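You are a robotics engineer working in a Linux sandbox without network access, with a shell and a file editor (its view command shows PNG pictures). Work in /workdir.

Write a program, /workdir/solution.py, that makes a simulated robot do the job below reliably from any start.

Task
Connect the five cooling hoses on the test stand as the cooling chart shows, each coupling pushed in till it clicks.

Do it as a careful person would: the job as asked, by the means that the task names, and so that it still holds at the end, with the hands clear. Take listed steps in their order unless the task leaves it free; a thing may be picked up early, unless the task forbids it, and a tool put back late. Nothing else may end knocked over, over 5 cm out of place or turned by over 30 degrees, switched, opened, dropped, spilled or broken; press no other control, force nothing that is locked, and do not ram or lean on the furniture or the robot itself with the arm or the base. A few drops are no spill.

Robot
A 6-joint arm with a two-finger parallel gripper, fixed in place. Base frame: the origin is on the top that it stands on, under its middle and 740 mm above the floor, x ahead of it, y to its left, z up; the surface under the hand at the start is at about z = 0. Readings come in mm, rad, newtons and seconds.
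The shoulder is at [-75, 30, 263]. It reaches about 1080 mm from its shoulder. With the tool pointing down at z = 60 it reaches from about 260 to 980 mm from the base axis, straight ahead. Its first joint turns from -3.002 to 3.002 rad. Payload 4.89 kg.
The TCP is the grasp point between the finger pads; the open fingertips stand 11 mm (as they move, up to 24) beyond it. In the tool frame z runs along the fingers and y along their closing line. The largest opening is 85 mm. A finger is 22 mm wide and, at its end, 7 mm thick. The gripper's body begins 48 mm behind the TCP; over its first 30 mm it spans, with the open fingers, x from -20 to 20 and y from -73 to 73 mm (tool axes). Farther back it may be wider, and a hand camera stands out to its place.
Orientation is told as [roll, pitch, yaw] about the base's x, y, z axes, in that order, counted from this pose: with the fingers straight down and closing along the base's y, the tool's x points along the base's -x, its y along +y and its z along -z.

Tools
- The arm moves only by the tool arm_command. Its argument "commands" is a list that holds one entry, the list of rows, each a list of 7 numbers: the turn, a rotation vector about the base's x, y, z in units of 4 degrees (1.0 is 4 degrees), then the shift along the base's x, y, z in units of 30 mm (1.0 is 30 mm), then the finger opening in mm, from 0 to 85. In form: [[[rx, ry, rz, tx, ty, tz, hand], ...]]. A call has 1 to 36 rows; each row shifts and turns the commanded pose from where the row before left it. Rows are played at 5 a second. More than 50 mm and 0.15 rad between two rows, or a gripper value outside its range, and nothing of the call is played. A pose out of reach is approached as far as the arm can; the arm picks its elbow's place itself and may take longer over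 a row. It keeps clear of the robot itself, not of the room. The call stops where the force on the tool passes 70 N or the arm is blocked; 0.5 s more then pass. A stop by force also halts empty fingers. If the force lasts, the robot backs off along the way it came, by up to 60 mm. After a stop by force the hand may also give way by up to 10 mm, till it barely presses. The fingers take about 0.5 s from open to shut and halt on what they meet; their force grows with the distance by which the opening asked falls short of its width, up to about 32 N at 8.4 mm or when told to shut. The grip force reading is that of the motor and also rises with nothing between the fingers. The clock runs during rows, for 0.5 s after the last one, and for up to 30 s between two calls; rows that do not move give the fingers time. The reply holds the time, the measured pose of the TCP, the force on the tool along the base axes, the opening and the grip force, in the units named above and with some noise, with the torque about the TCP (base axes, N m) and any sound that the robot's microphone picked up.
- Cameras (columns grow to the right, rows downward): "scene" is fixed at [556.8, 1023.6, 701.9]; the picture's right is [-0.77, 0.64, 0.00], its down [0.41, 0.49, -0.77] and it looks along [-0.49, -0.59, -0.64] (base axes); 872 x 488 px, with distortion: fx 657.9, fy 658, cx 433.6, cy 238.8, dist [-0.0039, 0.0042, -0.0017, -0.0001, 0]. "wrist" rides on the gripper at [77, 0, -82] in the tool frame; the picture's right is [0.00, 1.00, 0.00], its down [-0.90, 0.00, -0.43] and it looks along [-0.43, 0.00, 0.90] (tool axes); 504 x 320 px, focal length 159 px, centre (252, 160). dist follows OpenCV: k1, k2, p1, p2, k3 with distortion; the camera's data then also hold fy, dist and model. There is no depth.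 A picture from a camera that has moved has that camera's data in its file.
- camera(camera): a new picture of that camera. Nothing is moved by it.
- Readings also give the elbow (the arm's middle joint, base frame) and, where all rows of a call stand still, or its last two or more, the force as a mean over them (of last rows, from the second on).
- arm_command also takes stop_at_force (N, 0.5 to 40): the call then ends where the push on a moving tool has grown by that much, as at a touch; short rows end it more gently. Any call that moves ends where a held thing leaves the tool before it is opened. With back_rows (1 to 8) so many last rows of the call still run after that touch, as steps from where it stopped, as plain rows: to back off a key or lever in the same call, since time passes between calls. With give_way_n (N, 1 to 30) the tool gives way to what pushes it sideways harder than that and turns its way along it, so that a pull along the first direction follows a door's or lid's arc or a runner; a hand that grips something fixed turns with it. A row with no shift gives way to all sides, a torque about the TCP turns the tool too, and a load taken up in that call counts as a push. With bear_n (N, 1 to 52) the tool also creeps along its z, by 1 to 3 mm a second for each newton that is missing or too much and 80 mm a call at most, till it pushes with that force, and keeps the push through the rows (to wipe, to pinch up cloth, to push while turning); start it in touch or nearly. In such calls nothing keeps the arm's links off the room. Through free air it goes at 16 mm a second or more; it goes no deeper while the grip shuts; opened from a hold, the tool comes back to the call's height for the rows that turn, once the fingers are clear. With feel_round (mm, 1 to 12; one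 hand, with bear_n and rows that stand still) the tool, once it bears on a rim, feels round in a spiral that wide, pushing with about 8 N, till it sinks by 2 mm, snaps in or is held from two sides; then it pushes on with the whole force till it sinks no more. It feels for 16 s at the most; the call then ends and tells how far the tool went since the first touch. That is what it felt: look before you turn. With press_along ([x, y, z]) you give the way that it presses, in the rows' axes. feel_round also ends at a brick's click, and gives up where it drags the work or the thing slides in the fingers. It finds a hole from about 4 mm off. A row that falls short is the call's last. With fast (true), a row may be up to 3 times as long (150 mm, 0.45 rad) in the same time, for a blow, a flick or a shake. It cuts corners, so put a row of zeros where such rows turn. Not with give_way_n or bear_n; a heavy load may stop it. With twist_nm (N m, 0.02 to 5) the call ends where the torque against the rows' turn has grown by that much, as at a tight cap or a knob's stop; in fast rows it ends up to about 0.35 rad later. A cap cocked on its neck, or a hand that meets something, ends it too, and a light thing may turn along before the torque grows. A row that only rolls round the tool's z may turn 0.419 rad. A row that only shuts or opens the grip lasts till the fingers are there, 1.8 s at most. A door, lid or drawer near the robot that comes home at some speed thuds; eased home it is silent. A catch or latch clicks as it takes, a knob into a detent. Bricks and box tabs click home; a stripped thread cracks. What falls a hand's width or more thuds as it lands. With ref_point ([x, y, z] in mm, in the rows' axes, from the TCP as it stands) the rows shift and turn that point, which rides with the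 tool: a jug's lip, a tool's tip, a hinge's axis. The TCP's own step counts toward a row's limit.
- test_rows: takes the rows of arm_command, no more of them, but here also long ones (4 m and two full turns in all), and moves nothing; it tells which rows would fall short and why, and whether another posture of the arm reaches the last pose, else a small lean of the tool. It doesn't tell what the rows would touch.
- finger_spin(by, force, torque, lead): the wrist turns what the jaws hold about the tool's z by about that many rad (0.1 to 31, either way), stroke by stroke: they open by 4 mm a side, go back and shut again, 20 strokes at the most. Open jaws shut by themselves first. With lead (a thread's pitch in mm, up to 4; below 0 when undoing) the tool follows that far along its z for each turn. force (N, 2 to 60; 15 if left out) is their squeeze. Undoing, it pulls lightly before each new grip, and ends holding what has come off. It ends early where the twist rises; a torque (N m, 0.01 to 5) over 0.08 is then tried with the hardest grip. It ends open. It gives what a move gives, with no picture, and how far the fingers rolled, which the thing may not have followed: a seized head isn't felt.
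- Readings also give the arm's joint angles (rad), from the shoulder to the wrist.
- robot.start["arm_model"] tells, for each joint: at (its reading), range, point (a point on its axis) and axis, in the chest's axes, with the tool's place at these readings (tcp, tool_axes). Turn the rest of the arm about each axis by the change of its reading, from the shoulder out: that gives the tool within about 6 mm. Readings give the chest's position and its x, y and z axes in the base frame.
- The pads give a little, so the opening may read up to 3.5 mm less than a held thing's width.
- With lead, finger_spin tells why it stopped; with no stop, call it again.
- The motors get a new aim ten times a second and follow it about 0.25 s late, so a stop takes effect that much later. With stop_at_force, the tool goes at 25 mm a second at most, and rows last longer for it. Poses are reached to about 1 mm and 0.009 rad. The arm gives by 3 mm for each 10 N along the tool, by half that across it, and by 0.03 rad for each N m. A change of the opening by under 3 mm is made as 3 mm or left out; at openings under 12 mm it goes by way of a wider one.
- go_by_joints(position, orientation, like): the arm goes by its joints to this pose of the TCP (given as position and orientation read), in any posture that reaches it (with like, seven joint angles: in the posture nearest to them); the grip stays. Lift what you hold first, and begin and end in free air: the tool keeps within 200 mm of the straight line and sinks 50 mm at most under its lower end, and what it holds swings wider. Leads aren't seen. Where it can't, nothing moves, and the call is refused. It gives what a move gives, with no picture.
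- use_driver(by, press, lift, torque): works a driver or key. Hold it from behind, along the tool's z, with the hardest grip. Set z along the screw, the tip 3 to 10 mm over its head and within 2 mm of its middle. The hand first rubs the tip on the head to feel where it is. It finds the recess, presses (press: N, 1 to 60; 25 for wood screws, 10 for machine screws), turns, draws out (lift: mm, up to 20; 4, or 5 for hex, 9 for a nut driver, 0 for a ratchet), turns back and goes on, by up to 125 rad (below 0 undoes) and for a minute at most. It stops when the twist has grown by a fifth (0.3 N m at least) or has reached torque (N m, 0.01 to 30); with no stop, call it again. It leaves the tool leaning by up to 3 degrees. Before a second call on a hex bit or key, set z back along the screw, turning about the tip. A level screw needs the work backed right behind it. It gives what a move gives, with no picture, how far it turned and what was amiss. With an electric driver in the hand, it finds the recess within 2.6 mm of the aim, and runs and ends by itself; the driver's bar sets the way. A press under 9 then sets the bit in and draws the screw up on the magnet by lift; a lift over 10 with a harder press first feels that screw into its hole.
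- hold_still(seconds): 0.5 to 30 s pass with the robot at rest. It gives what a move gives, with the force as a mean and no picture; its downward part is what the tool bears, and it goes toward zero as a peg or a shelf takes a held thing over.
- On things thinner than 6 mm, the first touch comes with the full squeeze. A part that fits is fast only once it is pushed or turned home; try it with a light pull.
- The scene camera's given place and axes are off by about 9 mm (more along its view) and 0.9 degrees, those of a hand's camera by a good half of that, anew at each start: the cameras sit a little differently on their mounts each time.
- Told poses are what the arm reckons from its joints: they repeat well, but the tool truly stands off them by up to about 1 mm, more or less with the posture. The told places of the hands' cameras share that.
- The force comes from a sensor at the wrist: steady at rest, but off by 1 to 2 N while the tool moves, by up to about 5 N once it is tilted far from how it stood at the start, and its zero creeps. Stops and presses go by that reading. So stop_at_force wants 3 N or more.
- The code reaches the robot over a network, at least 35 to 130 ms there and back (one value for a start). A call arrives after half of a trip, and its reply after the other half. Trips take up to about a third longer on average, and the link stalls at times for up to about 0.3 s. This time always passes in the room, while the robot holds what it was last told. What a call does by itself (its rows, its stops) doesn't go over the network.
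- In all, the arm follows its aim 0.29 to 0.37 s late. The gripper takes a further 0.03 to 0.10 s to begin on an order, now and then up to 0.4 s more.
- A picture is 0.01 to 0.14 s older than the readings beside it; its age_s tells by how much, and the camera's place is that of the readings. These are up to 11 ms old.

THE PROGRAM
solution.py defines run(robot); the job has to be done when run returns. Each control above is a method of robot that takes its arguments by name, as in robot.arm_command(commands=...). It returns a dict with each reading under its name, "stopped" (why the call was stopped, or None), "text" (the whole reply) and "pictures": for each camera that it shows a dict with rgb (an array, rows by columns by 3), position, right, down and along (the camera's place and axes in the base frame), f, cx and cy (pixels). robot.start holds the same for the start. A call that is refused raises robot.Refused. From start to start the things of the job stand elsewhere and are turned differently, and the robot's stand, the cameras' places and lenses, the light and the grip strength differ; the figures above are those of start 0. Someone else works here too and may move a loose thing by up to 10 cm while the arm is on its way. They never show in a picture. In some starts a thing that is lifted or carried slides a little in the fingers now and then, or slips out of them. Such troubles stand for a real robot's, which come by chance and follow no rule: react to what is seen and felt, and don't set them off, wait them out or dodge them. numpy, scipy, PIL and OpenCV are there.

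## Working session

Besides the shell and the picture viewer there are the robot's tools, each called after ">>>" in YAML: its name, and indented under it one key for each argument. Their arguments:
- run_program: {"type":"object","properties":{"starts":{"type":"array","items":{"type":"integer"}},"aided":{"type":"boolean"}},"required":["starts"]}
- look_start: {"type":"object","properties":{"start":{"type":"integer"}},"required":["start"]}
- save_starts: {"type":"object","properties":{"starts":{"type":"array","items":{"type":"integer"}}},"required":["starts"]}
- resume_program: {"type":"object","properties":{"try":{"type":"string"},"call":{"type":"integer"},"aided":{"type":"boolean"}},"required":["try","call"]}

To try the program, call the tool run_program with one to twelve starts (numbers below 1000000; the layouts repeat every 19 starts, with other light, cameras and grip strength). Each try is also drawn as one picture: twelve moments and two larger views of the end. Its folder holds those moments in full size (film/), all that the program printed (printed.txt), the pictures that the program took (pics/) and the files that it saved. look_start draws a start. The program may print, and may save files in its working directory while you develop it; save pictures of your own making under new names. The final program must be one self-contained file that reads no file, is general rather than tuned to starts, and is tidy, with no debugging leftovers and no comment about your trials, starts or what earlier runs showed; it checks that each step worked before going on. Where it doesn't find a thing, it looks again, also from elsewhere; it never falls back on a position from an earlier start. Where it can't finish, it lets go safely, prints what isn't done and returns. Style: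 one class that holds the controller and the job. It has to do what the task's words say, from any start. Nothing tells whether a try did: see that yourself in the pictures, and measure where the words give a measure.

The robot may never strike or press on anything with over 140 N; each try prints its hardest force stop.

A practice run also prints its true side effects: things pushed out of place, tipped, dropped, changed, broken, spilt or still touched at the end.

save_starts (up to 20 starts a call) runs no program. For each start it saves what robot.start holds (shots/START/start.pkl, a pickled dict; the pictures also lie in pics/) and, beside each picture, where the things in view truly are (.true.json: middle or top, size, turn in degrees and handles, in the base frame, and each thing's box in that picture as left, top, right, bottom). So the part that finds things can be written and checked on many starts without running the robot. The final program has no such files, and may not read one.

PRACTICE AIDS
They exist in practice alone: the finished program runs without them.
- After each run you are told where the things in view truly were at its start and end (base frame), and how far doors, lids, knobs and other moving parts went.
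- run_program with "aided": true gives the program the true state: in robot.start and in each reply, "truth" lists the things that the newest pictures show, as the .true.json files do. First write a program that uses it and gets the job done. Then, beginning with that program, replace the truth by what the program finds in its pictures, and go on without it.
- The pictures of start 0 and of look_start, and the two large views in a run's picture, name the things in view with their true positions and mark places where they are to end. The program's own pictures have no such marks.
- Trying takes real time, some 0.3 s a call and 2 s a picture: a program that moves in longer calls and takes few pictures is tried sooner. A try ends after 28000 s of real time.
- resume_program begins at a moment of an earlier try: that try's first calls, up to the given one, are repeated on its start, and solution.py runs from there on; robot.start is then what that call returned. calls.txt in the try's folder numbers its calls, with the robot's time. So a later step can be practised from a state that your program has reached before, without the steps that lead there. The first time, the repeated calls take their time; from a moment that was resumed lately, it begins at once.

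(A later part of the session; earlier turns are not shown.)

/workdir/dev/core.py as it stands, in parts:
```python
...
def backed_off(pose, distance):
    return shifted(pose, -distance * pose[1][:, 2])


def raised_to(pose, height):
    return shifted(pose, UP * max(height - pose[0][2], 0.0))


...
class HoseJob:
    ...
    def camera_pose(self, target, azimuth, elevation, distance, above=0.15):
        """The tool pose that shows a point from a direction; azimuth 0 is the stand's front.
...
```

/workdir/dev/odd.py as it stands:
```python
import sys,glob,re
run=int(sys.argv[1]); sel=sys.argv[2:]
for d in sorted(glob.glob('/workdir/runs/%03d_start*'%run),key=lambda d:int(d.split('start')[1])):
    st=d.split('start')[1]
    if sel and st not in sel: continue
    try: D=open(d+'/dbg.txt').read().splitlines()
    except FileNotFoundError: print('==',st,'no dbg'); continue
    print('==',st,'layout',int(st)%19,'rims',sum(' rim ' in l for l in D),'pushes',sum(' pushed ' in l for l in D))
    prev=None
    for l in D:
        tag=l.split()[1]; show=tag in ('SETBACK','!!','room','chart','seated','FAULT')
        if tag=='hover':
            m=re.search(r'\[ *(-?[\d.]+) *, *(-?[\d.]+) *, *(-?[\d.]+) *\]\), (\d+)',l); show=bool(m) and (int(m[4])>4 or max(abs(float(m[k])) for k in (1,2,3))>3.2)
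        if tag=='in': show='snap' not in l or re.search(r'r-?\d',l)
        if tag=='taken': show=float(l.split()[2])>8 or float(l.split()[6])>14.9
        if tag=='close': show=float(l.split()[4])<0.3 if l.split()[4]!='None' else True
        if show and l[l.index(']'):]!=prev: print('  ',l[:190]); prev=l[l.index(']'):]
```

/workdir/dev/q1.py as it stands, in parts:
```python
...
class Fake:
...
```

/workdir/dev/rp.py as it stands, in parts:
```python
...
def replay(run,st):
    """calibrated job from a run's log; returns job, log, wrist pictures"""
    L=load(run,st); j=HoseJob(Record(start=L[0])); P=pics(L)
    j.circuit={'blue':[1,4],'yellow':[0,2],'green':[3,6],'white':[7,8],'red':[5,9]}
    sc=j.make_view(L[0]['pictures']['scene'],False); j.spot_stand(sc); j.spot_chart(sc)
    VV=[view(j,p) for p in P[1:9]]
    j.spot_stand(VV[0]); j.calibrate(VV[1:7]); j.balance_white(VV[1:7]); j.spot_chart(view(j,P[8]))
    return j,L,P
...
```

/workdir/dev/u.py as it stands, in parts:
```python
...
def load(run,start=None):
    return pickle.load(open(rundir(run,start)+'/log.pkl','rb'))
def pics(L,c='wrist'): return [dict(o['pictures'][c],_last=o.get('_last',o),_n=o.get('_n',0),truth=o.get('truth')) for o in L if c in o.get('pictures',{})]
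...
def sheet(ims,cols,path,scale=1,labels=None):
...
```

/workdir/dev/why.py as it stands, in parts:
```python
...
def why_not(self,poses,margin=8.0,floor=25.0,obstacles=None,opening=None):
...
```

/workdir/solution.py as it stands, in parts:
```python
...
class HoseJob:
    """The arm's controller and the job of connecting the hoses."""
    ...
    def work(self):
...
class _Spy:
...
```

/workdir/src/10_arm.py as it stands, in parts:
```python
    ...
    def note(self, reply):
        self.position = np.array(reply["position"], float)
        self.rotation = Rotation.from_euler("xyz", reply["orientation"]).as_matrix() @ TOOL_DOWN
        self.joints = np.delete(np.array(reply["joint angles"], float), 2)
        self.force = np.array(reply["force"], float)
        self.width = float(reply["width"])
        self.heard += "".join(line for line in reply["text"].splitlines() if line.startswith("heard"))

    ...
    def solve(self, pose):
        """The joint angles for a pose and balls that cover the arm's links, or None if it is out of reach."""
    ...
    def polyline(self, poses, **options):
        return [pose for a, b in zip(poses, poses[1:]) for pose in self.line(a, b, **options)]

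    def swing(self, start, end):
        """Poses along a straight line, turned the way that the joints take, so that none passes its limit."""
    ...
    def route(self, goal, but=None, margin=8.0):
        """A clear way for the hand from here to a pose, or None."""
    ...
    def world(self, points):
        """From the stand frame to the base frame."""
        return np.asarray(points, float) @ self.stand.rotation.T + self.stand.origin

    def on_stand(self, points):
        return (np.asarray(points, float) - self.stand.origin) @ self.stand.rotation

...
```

```bash
cd /workdir; cat dev/u.py dev/rp.py dev/ed.py dev/q1.py dev/why.py dev/j3.py; tail -25 runs/012_start33/dbg.txt | cut -c1-220; tail -20 runs/012_start33/printed.txt
```

```text
import pickle,cv2,numpy as np,json,glob,os
from scipy.spatial.transform import Rotation as Rot
def rundir(run,start=None):
    return sorted(glob.glob(f'/workdir/runs/{int(run):03d}_start{"*" if start is None else start}'))[0]
def load(run,start=None):
    return pickle.load(open(rundir(run,start)+'/log.pkl','rb'))
def pics(L,c='wrist'): return [dict(o['pictures'][c],_last=o.get('_last',o),_n=o.get('_n',0),truth=o.get('truth')) for o in L if c in o.get('pictures',{})]
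def camR(p): return np.column_stack([p['right'],p['down'],p['along']])
def ray(p,u,v):
    d=camR(p)@np.array([(u-p['cx'])/p['f'],(v-p['cy'])/p['f'],1]); return d/np.linalg.norm(d)
def proj(p,X):
    q=(np.asarray(X,float)-p['position'])@camR(p); return np.stack([q[...,0]/q[...,2]*p['f']+p['cx'],q[...,1]/q[...,2]*p['f']+p['cy']],-1)
def sheet(ims,cols,path,scale=1,labels=None):
    ims=[cv2.resize(np.ascontiguousarray(i[...,::-1]),None,fx=scale,fy=scale,interpolation=cv2.INTER_CUBIC if scale>1 else cv2.INTER_AREA) for i in ims]
    h=max(i.shape[0] for i in ims);w=max(i.shape[1] for i in ims)
    rows=(len(ims)+cols-1)//cols
    out=np.zeros((h*rows,w*cols,3),np.uint8)
    for k,i in enumerate(ims):
        cv2.putText(i,str(labels[k] if labels else k),(4,18),0,0.6,(255,0,255),2)
        out[k//cols*h:k//cols*h+i.shape[0],k%cols*w:k%cols*w+i.shape[1]]=i
    cv2.imwrite(path,out)
from off import *
def replay(run,st):
    """calibrated job from a run's log; returns job, log, wrist pictures"""
    L=load(run,st); j=HoseJob(Record(start=L[0])); P=pics(L)
    j.circuit={'blue':[1,4],'yellow':[0,2],'green':[3,6],'white':[7,8],'red':[5,9]}
    sc=j.make_view(L[0]['pictures']['scene'],False); j.spot_stand(sc); j.spot_chart(sc)
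    VV=[view(j,p) for p in P[1:9]]
    j.spot_stand(VV[0]); j.calibrate(VV[1:7]); j.balance_white(VV[1:7]); j.spot_chart(view(j,P[8]))
    return j,L,P
def view(j,p):
    j.note(p['_last']); return j.make_view(p)
CC={'blue':(0,80,255),'yellow':(255,230,0),'green':(0,200,0),'white':(255,255,255),'red':(255,0,0)}
def plan(j,k=.7):
    im=np.full((int(620*k),int(820*k),3),60,np.uint8); f=lambda p:(int((p[0]+180)*k),int((360-p[1])*k))
    for p in j.on_stand(j.fixtures[:,:3]): cv2.circle(im,f(p),0,(110,110,110),-1)
    for c,pts in j.lines.items():
        for p in j.on_stand(pts): cv2.circle(im,f(p),1,CC[c],-1)
    for e in j.ends: cv2.line(im,f(j.on_stand(e.centre-9*e.axis)),f(j.on_stand(e.centre+35*e.axis)),(255,0,255),2)
    return im
def sub(f, old, new, n=1):
    p='/workdir/src/'+f; s=open(p).read()
    assert s.count(old)==n, (f, s.count(old), old)
    open(p,'w').write(s.replace(old,new))
def method(f, name, new):
    import re
    p='/workdir/src/'+f; s=open(p).read()
    m=re.search(r'(    @staticmethod\n)?    def %s\(.*?(?=\n    (?:def |@|# ---)|\n\ndef |\Z)'%name, s, re.S)
    assert m, name
    open(p,'w').write(s[:m.start()]+new.strip('\n')+'\n'*bool(new)+s[m.end()+(not new):])
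from off import *
import sys
HoseJob.dbg=lambda self,*a,**k: print(*a)
class Fake:
    Refused=RuntimeError
    def __init__(s,start): s.start=start
    def test_rows(s,**k): return {'text':'every row is in reach'}
def fresh(s):
    st=S[s]['start'] if s in S else load(10,s)[0]
    j=HoseJob(Fake(st)); sc=j.make_view(st['pictures']['scene'],False); j.spot_stand(sc); j.spot_chart(sc); return j
if __name__=='__main__':
  for s in (13,17):
    j=fresh(s); j.mind_shoulder()
    print(s,j.position,j.joints,j.chart,np.degrees(j.pan_range),j.shoulder_room(j.chart))
    mid=j.chart_points(j.chart,CHART_MIDDLE)[0]
    for el in (55,65,75,85):
        print(el,[ (az,d) for az in range(-180,180,30) for d in (330,400) if j.route(j.camera_pose(mid,np.radians(az),np.radians(el),d)) is not None])
    skew, away = j.chart[2] - j.stand.yaw, j.far_side() * j.stand.rotation[:2, 0]
    targets = [j.chart + (*(distance * away), -share * skew, 0) for distance in range(25, 150, 12) for share in (0, 0.5, 1)]
    targets=[p for p in targets if j.shoulder_room(p)>14]
    j.opening=40.;side=j.far_side()
    for target in targets[:4]:
        print(target-j.chart)
        for grip in [(height, tilt) for height in (80, 60, 110) for tilt in (0.5, 0.35, 0.2)]:
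            first, last = [j.chart_grip(place, side, *grip) for place in (j.chart, target)]
            ready, clear = [shifted(pose, 72 * side * heading(place[2])) for pose, place in ((first, j.chart), (last, target))]
            way = j.polyline([ready, first, last, clear])
            print('   ',grip,j.passable(way, 0.0, 12.0, j.mount), j.route(ready) is not None, [ (lambda so: so and round(np.degrees(so[0][0]),1))(j.solve(p)) for p in (ready,first,last,clear)])
from core import *
def why_not(self,poses,margin=8.0,floor=25.0,obstacles=None,opening=None):
    obstacles = self.obstacles() if obstacles is None else obstacles
    opening = max(self.opening, 16.0) if opening is None else opening
    boxes, before = self.hand_boxes(opening), None
    for k,pose in enumerate(poses):
        at='@%d'%k
        posture = self.solve(pose)
        if posture is None: return 'ik'+at
        if (before is not None and np.abs(posture[0] - before).max() > 0.6): return 'jump'+at
        before, links = posture
        if not self.pan_range[0] < before[0] < self.pan_range[1]: return 'pan'+at
        if self.heights(pose, boxes).min() < floor: return 'floor'+at
        _, t, z = self.on_stand(links[:, :3]).T
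        if (t + links[:, 3]).max() > WALL - 8: return 'wall%d'%((t + links[:, 3]).max()-WALL)+at
        if (z - links[:, 3] < np.where(t > self.edge - 45, 18, 0)).any(): return 'linkfloor'+at
        low=np.flatnonzero(z - links[:, 3] < 290)
        c=[clearance(links[[i]],obstacles) for i in low]
        if c and min(c)<min(margin+2,6): return 'link%d:%d'%(low[np.argmin(c)],min(c))+at
        if self.gap(pose, boxes, obstacles) < margin: return 'hand'+at
    return 'ok'
from u import *
import sys
np.set_printoptions(precision=2, suppress=True, linewidth=200)
run,st=int(sys.argv[1]),int(sys.argv[2]); L=load(run,st)
from core import *
j=HoseJob(Record(start=L[0])); sc=j.make_view(L[0]['pictures']['scene'],False); j.spot_stand(sc)
for o in L:
    if int(sys.argv[3])<=o.get('_n',0)<=int(sys.argv[4]):
        a=o['_args']
        if 'position' in o and o['_call']!='camera':
            j.note(o)
            print(o['_n'],o['_call'],len(a.get('commands',[[]])[0]),{k:v for k,v in a.items() if k!='commands'},'tip',j.on_stand(j.position+23.7*j.rotation[:,2]).round(1),'z',j.rotation[:,2]@j.stand.rotation,'x',j.rotation[:,0]@j.stand.rotation,'F',(j.force@j.stand.rotation).round(1),'w',j.width,o['stopped'] and o['stopped'][:70])
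        else: print(o['_n'],o['_call'],a.get('camera',''),o['text'][:60] if o['_call']=='test_rows' else '')
[157|208] ends g0.66@138,128,7 r0.66@385,-92,7 g0.63@468,50,6 w0.61@340,-135,9 y0.59@-25,-113,7 y0.58@261,-157,7 r0.57@47,-72,7 w0.56@79,-86,10 -11.09 ('green', ([139., 128.,   7.]), 'grasp') 
[163|226] close green 0.75 0.79 tilt 84 ('err', ([-0.2,  0. , -1. ]), 90)
[168|233] taken 0.91 32 86.0 4.5 14.5 0.0 
[174|253] hover 14.5 ('err', ([-0.3, -1.2, -1.5]), 1)
[182|264] in 3.65 3.3/3 4.8/7 5.6/10 6.2/13 7.3/20 11.3/12 [-2.7  0.9 12.1] heard: snap 14.5 
[196|276] ends g0.74@292,-105,31 0.69 ('green', ([ 293., -106.,   31.]), 'grasp') 
[205|286] close green 0.67 0.68 tilt 30 ('err', ([ 0.4, -0.2,  0.6]), 32)
[210|292] taken 0.72 32 80.0 8.0 14.1 0.0 
[214|300] hover 14.1 ('err', ([ 0.7, -0.1,  0.5]), 1)
[222|310] in 5.64 5.3/3 6.8/5 7.3/8 8.3/14 9.0/18 13.0/11 [-0.7  1.  10.7] heard: snap 14.1 
[244|324] ends r0.65@384,-93,8 w0.63@340,-136,8 y0.62@-25,-114,8 y0.59@261,-157,7 r0.55@48,-73,9 w0.54@78,-86,9 0.31 ('yellow', ([ 261., -157.,    8.]), 'grasp') 
[253|346] close yellow 0.55 0.34 tilt 88 ('err', ([-0.9,  0.4, -0.3]), 90)
[258|352] taken 0.91 32 86.0 4.5 14.5 0.0 
[263|369] hover 14.5 ('err', ([-0.3, -1.2,  1.5]), 1)
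[271|380] in 5.99 5.9/4 7.6/5 8.1/10 9.2/14 10.1/19 14.3/11 [-2.5  0.3 11.3] heard: snap 14.5 
[287|393] ends y0.62@-50,-105,32 0.91 ('yellow', ([ -51., -105.,   32.]), 'grasp') 
[296|404] close yellow 0.63 0.64 tilt 27 ('err', ([ 0.3, -0.3,  1.4]), 29)
[301|410] taken 0.89 32 80.0 8.0 14.5 0.0 
[305|417] hover 14.5 ('err', ([-0.3, -1.3,  1.5]), 1)
[313|428] in 6.58 6.3/4 7.8/6 8.3/9 9.2/14 10.5/20 14.3/12 [ 0.5 -0.7 12.2] heard: snap 14.1 
[330|443] ends r0.64@384,-92,7 w0.61@340,-136,8 w0.57@78,-86,9 r0.54@48,-73,9 1.36 ('red', ([385., -93.,   8.]), 'grasp') 
[339|466] close red 0.7 0.68 tilt 89 ('err', ([-0.9,  0.5, -0.3]), 90)
[344|474] taken 2.16 26 86.0 4.5 14.5 0.0 
[350|495] hover 14.5 ('err', ([ 0.7, -0. ,  1.5]), 0)
[359|506] in 2.79 3.5/4 4.7/6 7.1/4 7.7/8 8.5/12 9.4/16 13.5/10 [-1.  -1.3 10.4] heard: snap 14.5 
  File "solution.py", line 1738, in work
    if not self.step():
           ~~~~~~~~~^^
  File "solution.py", line 1727, in step
    self.plug_one(self.find_free_end(begun[0]))
                  ~~~~~~~~~~~~~~~~~~^^^^^^^^^^
  File "solution.py", line 1690, in find_free_end
    ends = self.map_hoses(views, [colour], (s - 200, s + 200, BENCH[2], max(t + 100, -20), 0, 200))
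  File "solution.py", line 1149, in map_hoses
    hull = self.hull(views, box)
  File "solution.py", line 943, in hull
    agree[chosen], witnesses[chosen] = self.carve(views, points[chosen])
                                       ~~~~~~~~~~^^^^^^^^^^^^^^^^^^^^^^^
  File "solution.py", line 921, in carve
    free, limit = self.sample(view, np.dstack([view.free, view.depth]), points).T
                  ~~~~~~~~~~~^^^^^^^^^^^^^^^^^^^^^^^^^^^^^^^^^^^^^^^^^^^^^^^^^^
  File "solution.py", line 531, in sample
    values = cv2.remap(image, padded, None, cv2.INTER_LINEAR, borderMode=cv2.BORDER_CONSTANT)
cv2.error: OpenCV(4.12.0) /io/opencv/modules/imgproc/src/imgwarp.cpp:1703: error: (-215:Assertion failed) !_map1.empty() in function 'remap'
```

```bash
cd /workdir; export PYTHONPATH=dev:$PYTHONPATH; python3 dev/j3.py 12 33 345 380 | cut -c1-230; cat dev/off.py
```

```text
345 arm_command 6 {} tip [361.6 -96.   41.7] z [ 0.07 -0.   -1.  ] x [-1.    0.04 -0.07] F [-0.9  0.3 -0.4] w 14.5 None
346 arm_command 36 {} tip [ 410.8 -144.3  322.2] z [0.42 0.8  0.43] x [-0.75  0.04  0.65] F [ 4.8  0.6 -1.8] w 14.5 None
347 arm_command 7 {} tip [ 417.6 -150.   322.8] z [0.42 0.79 0.43] x [-0.75  0.04  0.65] F [ 4.7  0.6 -1.9] w 14.5 None
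348 arm_command 23 {} tip [395.7 -73.3 129. ] z [-0.16  0.99 -0.07] x [-0.01  0.07  1.  ] F [ 5.8  2.1 -0.9] w 14.5 None
349 arm_command 10 {} tip [395.1   2.   98.4] z [-0.16  0.99 -0.07] x [-0.01  0.07  1.  ] F [ 5.6  1.6 -1.5] w 14.5 None
350 camera wrist 
351 arm_command 3 {} tip [395.    1.9  98.4] z [-0.16  0.99 -0.07] x [-0.01  0.07  1.  ] F [ 5.5  1.5 -1.5] w 14.5 None
352 arm_command 15 {'stop_at_force': 7} tip [394.1   2.3  81.3] z [-0.16  0.99 -0.07] x [-0.01  0.07  1.  ] F [ 4.2  2.3 -0.8] w 14.5 stopped in row 14: the force on the tool changed by as much as was ask
353 arm_command 1 {} tip [394.1   2.   80.6] z [-0.16  0.99 -0.07] x [-0.01  0.07  1.  ] F [2.6 2.3 2.7] w 14.5 None
354 arm_command 1 {} tip [393.8   2.3  79.4] z [-0.16  0.99 -0.07] x [-0.01  0.06  1.  ] F [4.1 1.9 5. ] w 14.5 None
355 arm_command 1 {} tip [393.9   2.3  77.1] z [-0.16  0.99 -0.07] x [-0.01  0.07  1.  ] F [5.1 1.7 2.4] w 14.5 None
356 arm_command 1 {} tip [394.1   2.   76.4] z [-0.16  0.99 -0.07] x [-0.01  0.06  1.  ] F [5.  2.  6.5] w 14.5 None
357 arm_command 1 {} tip [394.1   2.   75.7] z [-0.16  0.99 -0.06] x [-0.01  0.06  1.  ] F [ 5.5  2.  10.8] w 14.5 None
358 arm_command 1 {} tip [394.    1.8  74.8] z [-0.16  0.99 -0.06] x [-0.01  0.06  1.  ] F [ 5.5  2.1 15. ] w 14.5 None
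359 arm_command 1 {} tip [394.2   2.2  70.7] z [-0.16  0.99 -0.06] x [-0.01  0.06  1.  ] F [4.5 0.2 8.9] w 14.5 None
360 arm_command 1 {} tip [394.1   2.3  70.6] z [-0.16  0.99 -0.07] x [-0.01  0.07  1.  ] F [5.4 1.9 1.6] w 14.5 None
361 arm_command 1 {} tip [394.1   2.2  69.9] z [-0.16  0.99 -0.07] x [-0.01  0.07  1.  ] F [ 5.9  1.9 -0.8] w 25.6 None
362 arm_command 6 {} tip [405.1 -70.9  74.6] z [-0.16  0.99 -0.07] x [-0.01  0.07  1.  ] F [ 5.8  2.2 -1.5] w 25.6 None
363 test_rows  every row is in reach
364 arm_command 7 {} tip [ 288.7 -251.7   93.8] z [-0.01  0.79 -0.61] x [-0.01  0.61  0.79] F [ 3.6  1.  -0.4] w 85.3 None
365 camera wrist 
import sys,time; sys.path.insert(0,'/workdir/dev')
from u import *
from core import *
np.set_printoptions(precision=2, suppress=True, linewidth=200)
S=pickle.load(open('/workdir/dev/surv.pkl','rb'))
def job(s):
    d=S[s]; j=HoseJob(Record(start=d['start'])); j.stand=d['stand']; j.lens_fault=d['fault']; j.chart=d['chart'][:3]
    V=[]
    for p in d['P']:
        j.note(p['_last']); V.append(j.make_view(p))
    return j,V,d['truth']
```

```bash
cd /workdir; export PYTHONPATH=dev:$PYTHONPATH; cat > dev/r33.py <<'E'
from rp import *
from q1 import Fake
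from why import why_not
j,L,P=replay(12,33); j.robot=Fake(L[0])
print(j.stand.origin,np.degrees(j.stand.yaw),j.on_stand(j.arm.shoulder),j.chart)
j.plugged={1:'blue',4:'blue',3:'green',6:'green',0:'yellow',2:'yellow',9:'red'}
o=[o for o in L if o.get('_n')==364][0]; j.note(o); j.aim=(j.position,j.rotation); j.opening=85.
free=np.array([502.,-332,0]); j.free_end['red']=free; print(j.on_stand(free))
s,t,_=j.on_stand(free)
print('start',why_not(j,[j.aim]))
for az,el in ((-30,40),(0,65),(30,40)):
    for back in (0,40,90):
        for share,tilt in ((1, 0), (1, -10 if el > 60 else 10), (0.5, 0)):
            g=j.camera_pose(j.world([s,t,30]),np.radians(az*share),np.radians(el+tilt),230+back)
            print(az*share,el+tilt,back,why_not(j,[g]),j.route(g) is not None)
sheet([P[-1]['rgb'],pics(L,'scene')[0]['rgb']],2,'v/a.png')
E
python3 dev/r33.py
```

```text
[ 201.25 -200.69    0.  ] -0.03802945894059731 [-141.39  200.7   262.9 ] [418.92  46.16  -0.13]
[ 300.83 -131.11    0.  ]
start ok
-30 40 0 ok True
-30 50 0 ok True
-15.0 40 0 ok True
-30 40 40 ok True
-30 50 40 ok True
-15.0 40 40 ok True
-30 40 90 ok True
-30 50 90 ok True
-15.0 40 90 ok True
0 65 0 ok True
0 55 0 ok True
0.0 65 0 ok True
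0 65 40 ok True
0 55 40 ok True
0.0 65 40 ok True
0 65 90 ok True
0 55 90 ok True
0.0 65 90 ok True
30 40 0 ik@0 False
30 50 0 ok True
15.0 40 0 ok True
30 40 40 ik@0 False
30 50 40 ik@0 False
15.0 40 40 ik@0 False
30 40 90 ik@0 False
30 50 90 ik@0 False
15.0 40 90 ik@0 False
```

View /workdir/v/a.png

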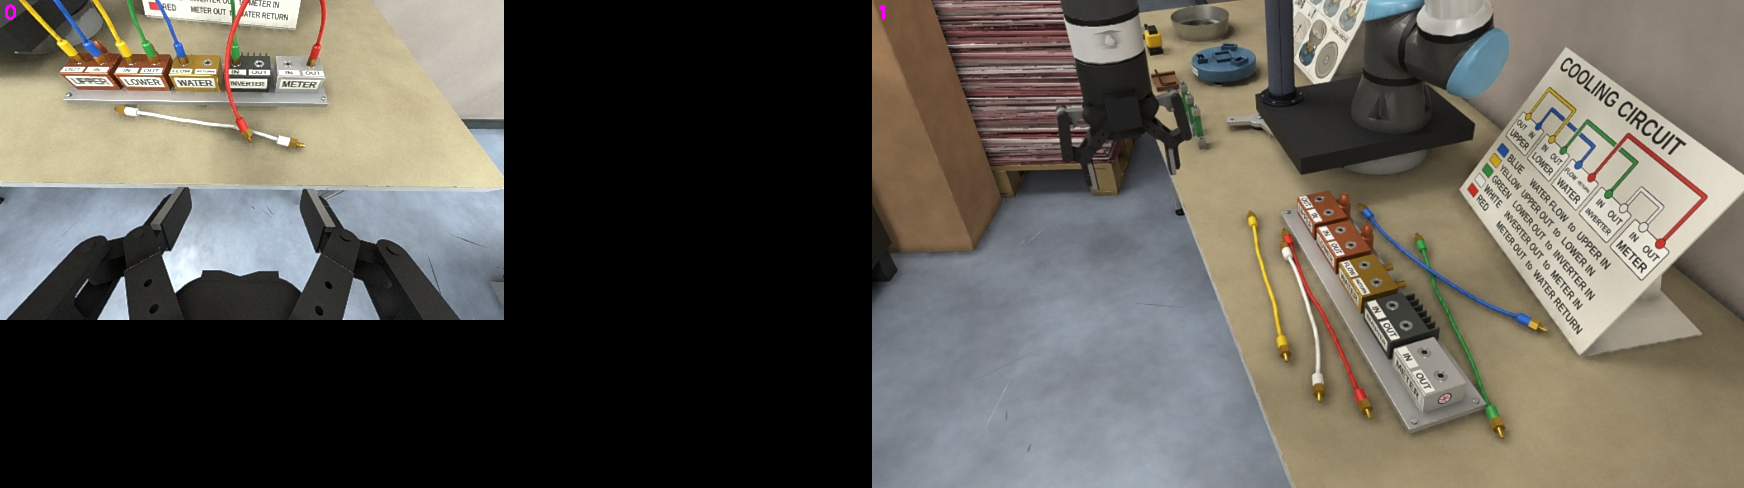

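```bash
cd /workdir; export PYTHONPATH=dev:$PYTHONPATH; cp solution.py dev/sol_012.py; cat > dev/pb.py <<'E'
"""playback: python3 dev/pb.py RUN START CALL...  -> dev/state_RUN_START_CALL.pkl (job state just before that call)"""
import sys,pickle,importlib,numpy as np,time
from u import load
np.set_printoptions(precision=2, suppress=True, linewidth=200)
class End(BaseException): pass
class Playback:
    Refused=RuntimeError
    def __init__(s,L,stops,tag): s.L=L; s.start=L[0]; s.k=0; s.stops=stops; s.tag=tag
    def __getattr__(s,name):
        def call(**k):
            s.k+=1
            if s.k in s.stops:
                d={q:v for q,v in vars(s.job).items() if q!='robot'}
                pickle.dump(d,open('/workdir/dev/state_%s_%d.pkl'%(s.tag,s.k),'wb'))
                if s.k==max(s.stops): raise End
            o=s.L[s.k]
            assert o['_call']==name,(s.k,name,o['_call'])
            return o
        return call
def state(run,st,call,cls):
    from q1 import Fake
    L=load(run,st); j=cls(Fake(L[0])); vars(j).update(pickle.load(open('/workdir/dev/state_%d_%d_%d.pkl'%(run,st,call),'rb'))); return j,L
if __name__=='__main__':
    run,st,*stops=map(int,sys.argv[1:]); m=importlib.import_module('sol_%03d'%run)
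    r=Playback(load(run,st),stops,'%d_%d'%(run,st)); j=m.HoseJob(m._Spy(r)); r.job=j
    try: j.work()
    except End: print('saved')
E
time python3 dev/pb.py 12 33 363 365
```

```text
saved
real	1m40.505s
user	1m46.077s
sys	0m4.222s
```

```bash
cd /workdir; export PYTHONPATH=dev:$PYTHONPATH; cat > dev/r33.py <<'E'
from rp import *
from pb import state
from why import why_not
j,L=state(12,33,363,HoseJob)
print(j.edge,j.on_stand(j.free_end['red']),j.on_stand(j.aim[0]))
s,t,_=j.on_stand(j.free_end['red'])
print('start',why_not(j,[j.aim]))
for az,el in ((-30,40),(0,65),(30,40)):
    for back in (0,40,90):
        for share,tilt in ((1, 0), (1, -10 if el > 60 else 10), (0.5, 0)):
            g=j.camera_pose(j.world([s,t,30]),np.radians(az*share),np.radians(el+tilt),230+back)
            print(az*share,el+tilt,back,why_not(j,[g]),j.route(g) is not None, j.on_stand(g[0]))
E
python3 dev/r33.py
```

```text
-216.0 [ 308. -151.    0.] [430.22 -92.04  76.1 ]
start ok
-30 40 0 ok False [ 242.05 -264.18   75.61]
-30 50 0 ok False [ 247.   -255.59   97.66]
-15.0 40 0 ok False [ 273.59 -277.39   75.61]
-30 40 40 ok False [ 226.72 -290.71  101.32]
-30 50 40 ok False [ 234.15 -277.86  128.3 ]
-15.0 40 40 ok False [ 265.65 -306.99  101.32]
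-30 40 90 ok False [ 207.57 -323.88  133.46]
-30 50 90 ok False [ 218.08 -305.69  166.61]
-15.0 40 90 ok False [ 255.74 -343.98  133.46]
0 65 0 ok False [ 307.47 -250.44  126.69]
0 55 0 ok True [ 307.47 -265.72  107.96]
0.0 65 0 ok False [ 307.47 -250.44  126.69]
0 65 40 ok False [ 307.47 -267.35  162.95]
0 55 40 ok True [ 307.47 -288.67  140.72]
0.0 65 40 ok False [ 307.47 -267.35  162.95]
0 65 90 ok False [ 307.47 -288.48  208.26]
0 55 90 ok True [ 307.47 -317.34  181.68]
0.0 65 90 ok False [ 307.47 -288.48  208.26]
30 40 0 ik@0 False [ 373.04 -264.71   75.61]
30 50 0 ik@0 False [ 368.08 -256.12   97.66]
15.0 40 0 ik@0 False [ 341.39 -277.66   75.61]
30 40 40 ik@0 False [ 388.36 -291.24  101.32]
30 50 40 ik@0 False [ 380.94 -278.39  128.3 ]
15.0 40 40 ik@0 False [ 349.32 -307.26  101.32]
30 40 90 ik@0 False [ 407.51 -324.41  133.46]
30 50 90 ik@0 False [ 397.01 -306.22  166.61]
15.0 40 90 ik@0 False [ 359.23 -344.26  133.46]
```

```bash
cd /workdir; export PYTHONPATH=dev:$PYTHONPATH; cat >> dev/r33.py <<'E'
g=j.camera_pose(j.world([s,t,30]),np.radians(0),np.radians(65),230)
start=j.aim; print(j.solve(start)[0], j.solve(g)[0], j.arm.limits)
for height in (0,150,220,300,380):
  for back in (0,60):
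    leave, enter = backed_off(start, back), backed_off(g, back)
    first, last = raised_to(leave, height), raised_to(enter, height)
    poses = (j.polyline([start, leave, first]) + j.swing(first, last) + j.polyline([last, enter, g]))
    print(height,back,len(poses),why_not(j,poses))
E
python3 dev/r33.py | tail -18
```

```text
30 50 90 ik@0 False [ 397.01 -306.22  166.61]
15.0 40 90 ik@0 False [ 359.23 -344.26  133.46]
[-0.89  1.41  0.52  0.44  1.03  0.04] [-1.12  0.85  1.18  1.35  1.27  0.35] [[-2.97  2.97]
 [-1.66  1.95]
 [ 0.03  2.86]
 [-1.15  4.76]
 [-2.97  2.97]
 [-3.05  3.05]]
0 0 12 hand@4
0 60 12 ik@0
150 0 13 hand@2
150 60 13 ik@0
220 0 17 hand@2
220 60 16 ik@0
300 0 21 hand@2
300 60 20 ik@0
380 0 23 hand@2
380 60 24 ik@0
```

```bash
cd /workdir; export PYTHONPATH=dev:$PYTHONPATH; python3 dev/odd.py 12 | cut -c1-200
```

```text
== 20 layout 1 rims 1 pushes 0
   [473|650] SETBACK the white coupling slipped out of the fingers 
== 21 layout 2 rims 2 pushes 0
== 22 layout 3 rims 13 pushes 0
   [171|229] hover 13.9 ('err', ([ 1.3, -5.5,  2.5]), 11)
   [465|601] hover 14.3 ('err', ([0.3, 0.3, 0.5]), 14)
   [514|653] in 1.77 1.9/8 2.8/14 3.9/17 5.5/17 7.0/19 8.7/20 12.4/14 15.6/11 15.7/17 16.4/21 19.3/18 19.4/24 19.4/29 19.5/32 19.5/32 19.5/32 19.5/32 19.6/32r-3 19.7/32r-3 19.7/32r-3 19.6/36r-4
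   [522|662] in 7.53 9.7/0 11.7/0 13.8/0 16.0/0 [-0.1 -0.4  0.5]  13.6 
   [527|666] SETBACK the white coupling did not click into INVERTER OUT 
   [529] !! stopped in row 26: the held thing left the tool; the commanded pose is now the measured one
== 23 layout 4 rims 0 pushes 1
== 24 layout 5 rims 3 pushes 0
   [4|7] room [525.4   13.58   0.33] 16.72 
   [382|516] in 5.57 5.2/3 6.3/5 6.4/9 7.1/14 7.8/21 8.2/24 8.4/26 8.7/29 8.9/29 9.1/30 9.1/34 13.5/16r-3 [-1.3  1.1 16.5] heard: snap 14.1 
== 28 layout 9 rims 0 pushes 0
== 30 layout 11 rims 1 pushes 0
== 31 layout 12 rims 6 pushes 0
   [179|244] hover 14.0 ('err', ([ 1.7, -3.7,  1.6]), 6)
== 32 layout 13 rims 1 pushes 0
   [4|6] room [390.86   3.55   0.21] -58.96 
   [11|14] chart held 2.8 [ 1.1 -3.   4.6] [40.    0.35 -0.29] 
   [13|18] chart slid 3.1 [-2.2 -0.5  4.8] [ 0.4  -0.71  0.51] 
   [15|22] room [430.86   3.9   -0.07] 16.65 
   [503|678] chart back [42.58 -4.22 -0.28] 
   [510|689] chart held 3.1 [ 0.6 -3.5  1.9] [-42.58   4.22   0.28] 
   [511] !! the upper arm leant on something, up to 13 N
   [512|694] chart slid 3.7 [13.3 -5.6  1.3] [ 3.72 -1.12  0.51] 
   [513] !! the upper arm leant on something, up to 12 N
== 33 layout 14 rims 0 pushes 0
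   [128|178] in 2.51 3.4/5 4.8/7 7.1/4 7.7/10 8.3/16 9.2/22 9.8/26 9.9/27r3 10.1/27r6 10.2/27r6 12.3/23r4 14.0/23r4 [-2.   1.9 22.8] heard: snap 14.1 
== 34 layout 15 rims 0 pushes 0
== 36 layout 17 rims 0 pushes 0
   [4|6] room [407.5   17.4    0.02] -11.56 
   [11|14] chart held 2.9 [ 0.2 -1.4  2.9] [30.    0.   -0.03] 
   [13|16] chart slid 3.3 [-1.8  2.   2. ] [0.11 1.12 0.01] 
   [15|19] room [437.5   17.4   -0.01] 15.12 
   [16|19] SETBACK did not make out the ports 
   [20|34] room [437.   19.4  -0. ] 14.57 
   [506|669] chart back [33.88 -0.63 -0.02] 
   [507|669] SETBACK the chart did not go back to its place 
   [519|710] chart back [34.38 -0.63 -0.03] 
   [520|710] SETBACK the chart did not go back to its place 
   [532|751] chart back [33.38 -0.13 -0.03] 
   [533|751] SETBACK the chart did not go back to its place 
   [545|793] chart back [34.38 -0.63 -0.03] 
   [546|793] SETBACK the chart did not go back to its place 
   [558|834] chart back [34.38 -1.13 -0.02] 
   [559|834] SETBACK the chart did not go back to its place 
   [571|875] chart back [34.38  0.37 -0.02] 
   [572|875] SETBACK the chart did not go back to its place 
   [584|917] chart back [34.88  0.87 -0.02] 
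   [585|917] SETBACK the chart did not go back to its place 
```

```bash
cd /workdir; export PYTHONPATH=dev:$PYTHONPATH; python3 - <<'E'
from u import *
np.set_printoptions(precision=3, suppress=True, linewidth=200)
L=load(12,32)
for o in L:
    n=o.get('_n',0)
    if (5<=n<=15 or 503<=n) and o['_call']=='arm_command':
        print(n,np.array(o['position']),np.array(o['orientation']),np.array(o['joint angles']),o['force'],o['width'])
    if o['_call']=='camera' and o.get('truth') and (n<16 or n>500):
        print(n,[(t['name'],{k:v for k,v in t.items() if k not in('name','box')}) for t in o['truth'] if 'chart' in t['name']])
print([t for t in L[0]['truth'] if 'chart' in t['name']])
E
(time python3 dev/pb.py 12 32 4 504) > v/pb32.txt 2>&1 &
time python3 dev/pb.py 12 36 16 507; wait; cat v/pb32.txt
```

```text
1 [('cooling chart', {'centre': [374.0, 96.0, 133.0], 'size': [420.0, 193.0, 265.0], 'yaw': 13.0, 'tilt': 0, 'foot_top_z': [0.0, 265.0]})]
4 [('cooling chart', {'centre': [374.0, 96.0, 133.0], 'size': [420.0, 193.0, 265.0], 'yaw': 13.0, 'tilt': 0, 'foot_top_z': [0.0, 265.0]})]
8 [617.5  96.8  76.2] [-0.824  0.824 -0.459] [0.091 1.059 0.    1.035 1.044 1.944 0.391] [-1.3, -2.9, 1.8] 45.3
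9 [585.4  79.2  56.5] [-0.824  0.824 -0.459] [0.07  1.009 0.    1.204 1.166 1.962 0.38 ] [-0.4, -2.0, 1.2] 45.3
10 [586.   78.9  58. ] [-0.825  0.826 -0.457] [0.072 1.009 0.    1.201 1.161 1.963 0.38 ] [1.1, -3.0, 4.6] 2.8
11 [('cooling chart', {'centre': [374.0, 98.0, 133.0], 'size': [420.0, 193.0, 265.0], 'yaw': 13.0, 'tilt': 0, 'foot_top_z': [0.0, 265.0]})]
12 [639.1  20.8  57.2] [-0.836  0.833 -0.747] [-0.08   1.147  0.     0.911  0.976  1.85   0.449] [-2.2, -0.5, 4.8] 3.1
13 [('cooling chart', {'centre': [440.0, 95.0, 133.0], 'size': [420.0, 193.0, 265.0], 'yaw': -3.0, 'tilt': 0, 'foot_top_z': [0.0, 265.0]})]
14 [639.4  20.7  57.1] [-0.836  0.835 -0.747] [-0.08   1.148  0.     0.908  0.972  1.85   0.447] [-0.4, -2.8, 0.6] 45.0
15 [674.8  29.   75.8] [-0.82   0.828 -0.744] [-0.07   1.225  0.     0.689  0.841  1.833  0.454] [-1.9, -3.7, 0.9] 45.0
503 [('cooling chart', {'centre': [440.0, 95.0, 133.0], 'size': [420.0, 193.0, 265.0], 'yaw': -3.0, 'tilt': 0, 'foot_top_z': [0.0, 265.0]})]
507 [678.4  25.6  76.7] [-0.822  0.824 -0.742] [-0.072  1.234  0.     0.668  0.831  1.838  0.454] [-0.3, -2.8, 2.1] 45.0
508 [641.4  17.1  57.3] [-0.822  0.822 -0.741] [-0.086  1.141  0.     0.913  0.988  1.852  0.445] [0.9, -3.0, 1.7] 45.0
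509 [641.4  17.   57. ] [-0.822  0.825 -0.738] [-0.086  1.143  0.     0.913  0.986  1.854  0.443] [0.6, -3.5, 1.9] 3.1
510 [('cooling chart', {'centre': [440.0, 94.0, 133.0], 'size': [420.0, 193.0, 265.0], 'yaw': -3.0, 'tilt': 0, 'foot_top_z': [0.0, 266.0]})]
511 [589.   78.   57.2] [-0.82   0.814 -0.471] [0.065 1.011 0.    1.194 1.162 1.955 0.389] [13.3, -5.6, 1.3] 3.7
512 [('cooling chart', {'centre': [377.0, 110.0, 134.0], 'size': [420.0, 193.0, 265.0], 'yaw': 9.0, 'tilt': 0, 'foot_top_z': [0.0, 268.0]})]
513 [590.5  78.7  57.3] [-0.812  0.805 -0.477] [0.063 1.009 0.    1.192 1.169 1.948 0.393] [-1.2, -3.0, 1.3] 45.0
514 [617.1  96.6  77.2] [-0.822  0.825 -0.455] [0.091 1.058 0.    1.038 1.042 1.946 0.389] [-1.3, -3.1, 0.7] 45.0
[{'name': 'cooling chart', 'centre': [374.0, 96.0, 133.0], 'size': [420.0, 193.0, 265.0], 'yaw': 13.0, 'tilt': 0, 'foot_top_z': [0.0, 265.0]}]
Setback: did not make out the ports
Setback: the chart did not go back to its place
saved
saved

real	2m0.484s
user	1m53.146s
sys	0m5.752s
real	2m37.534s
user	4m22.090s
sys	0m11.290s
```

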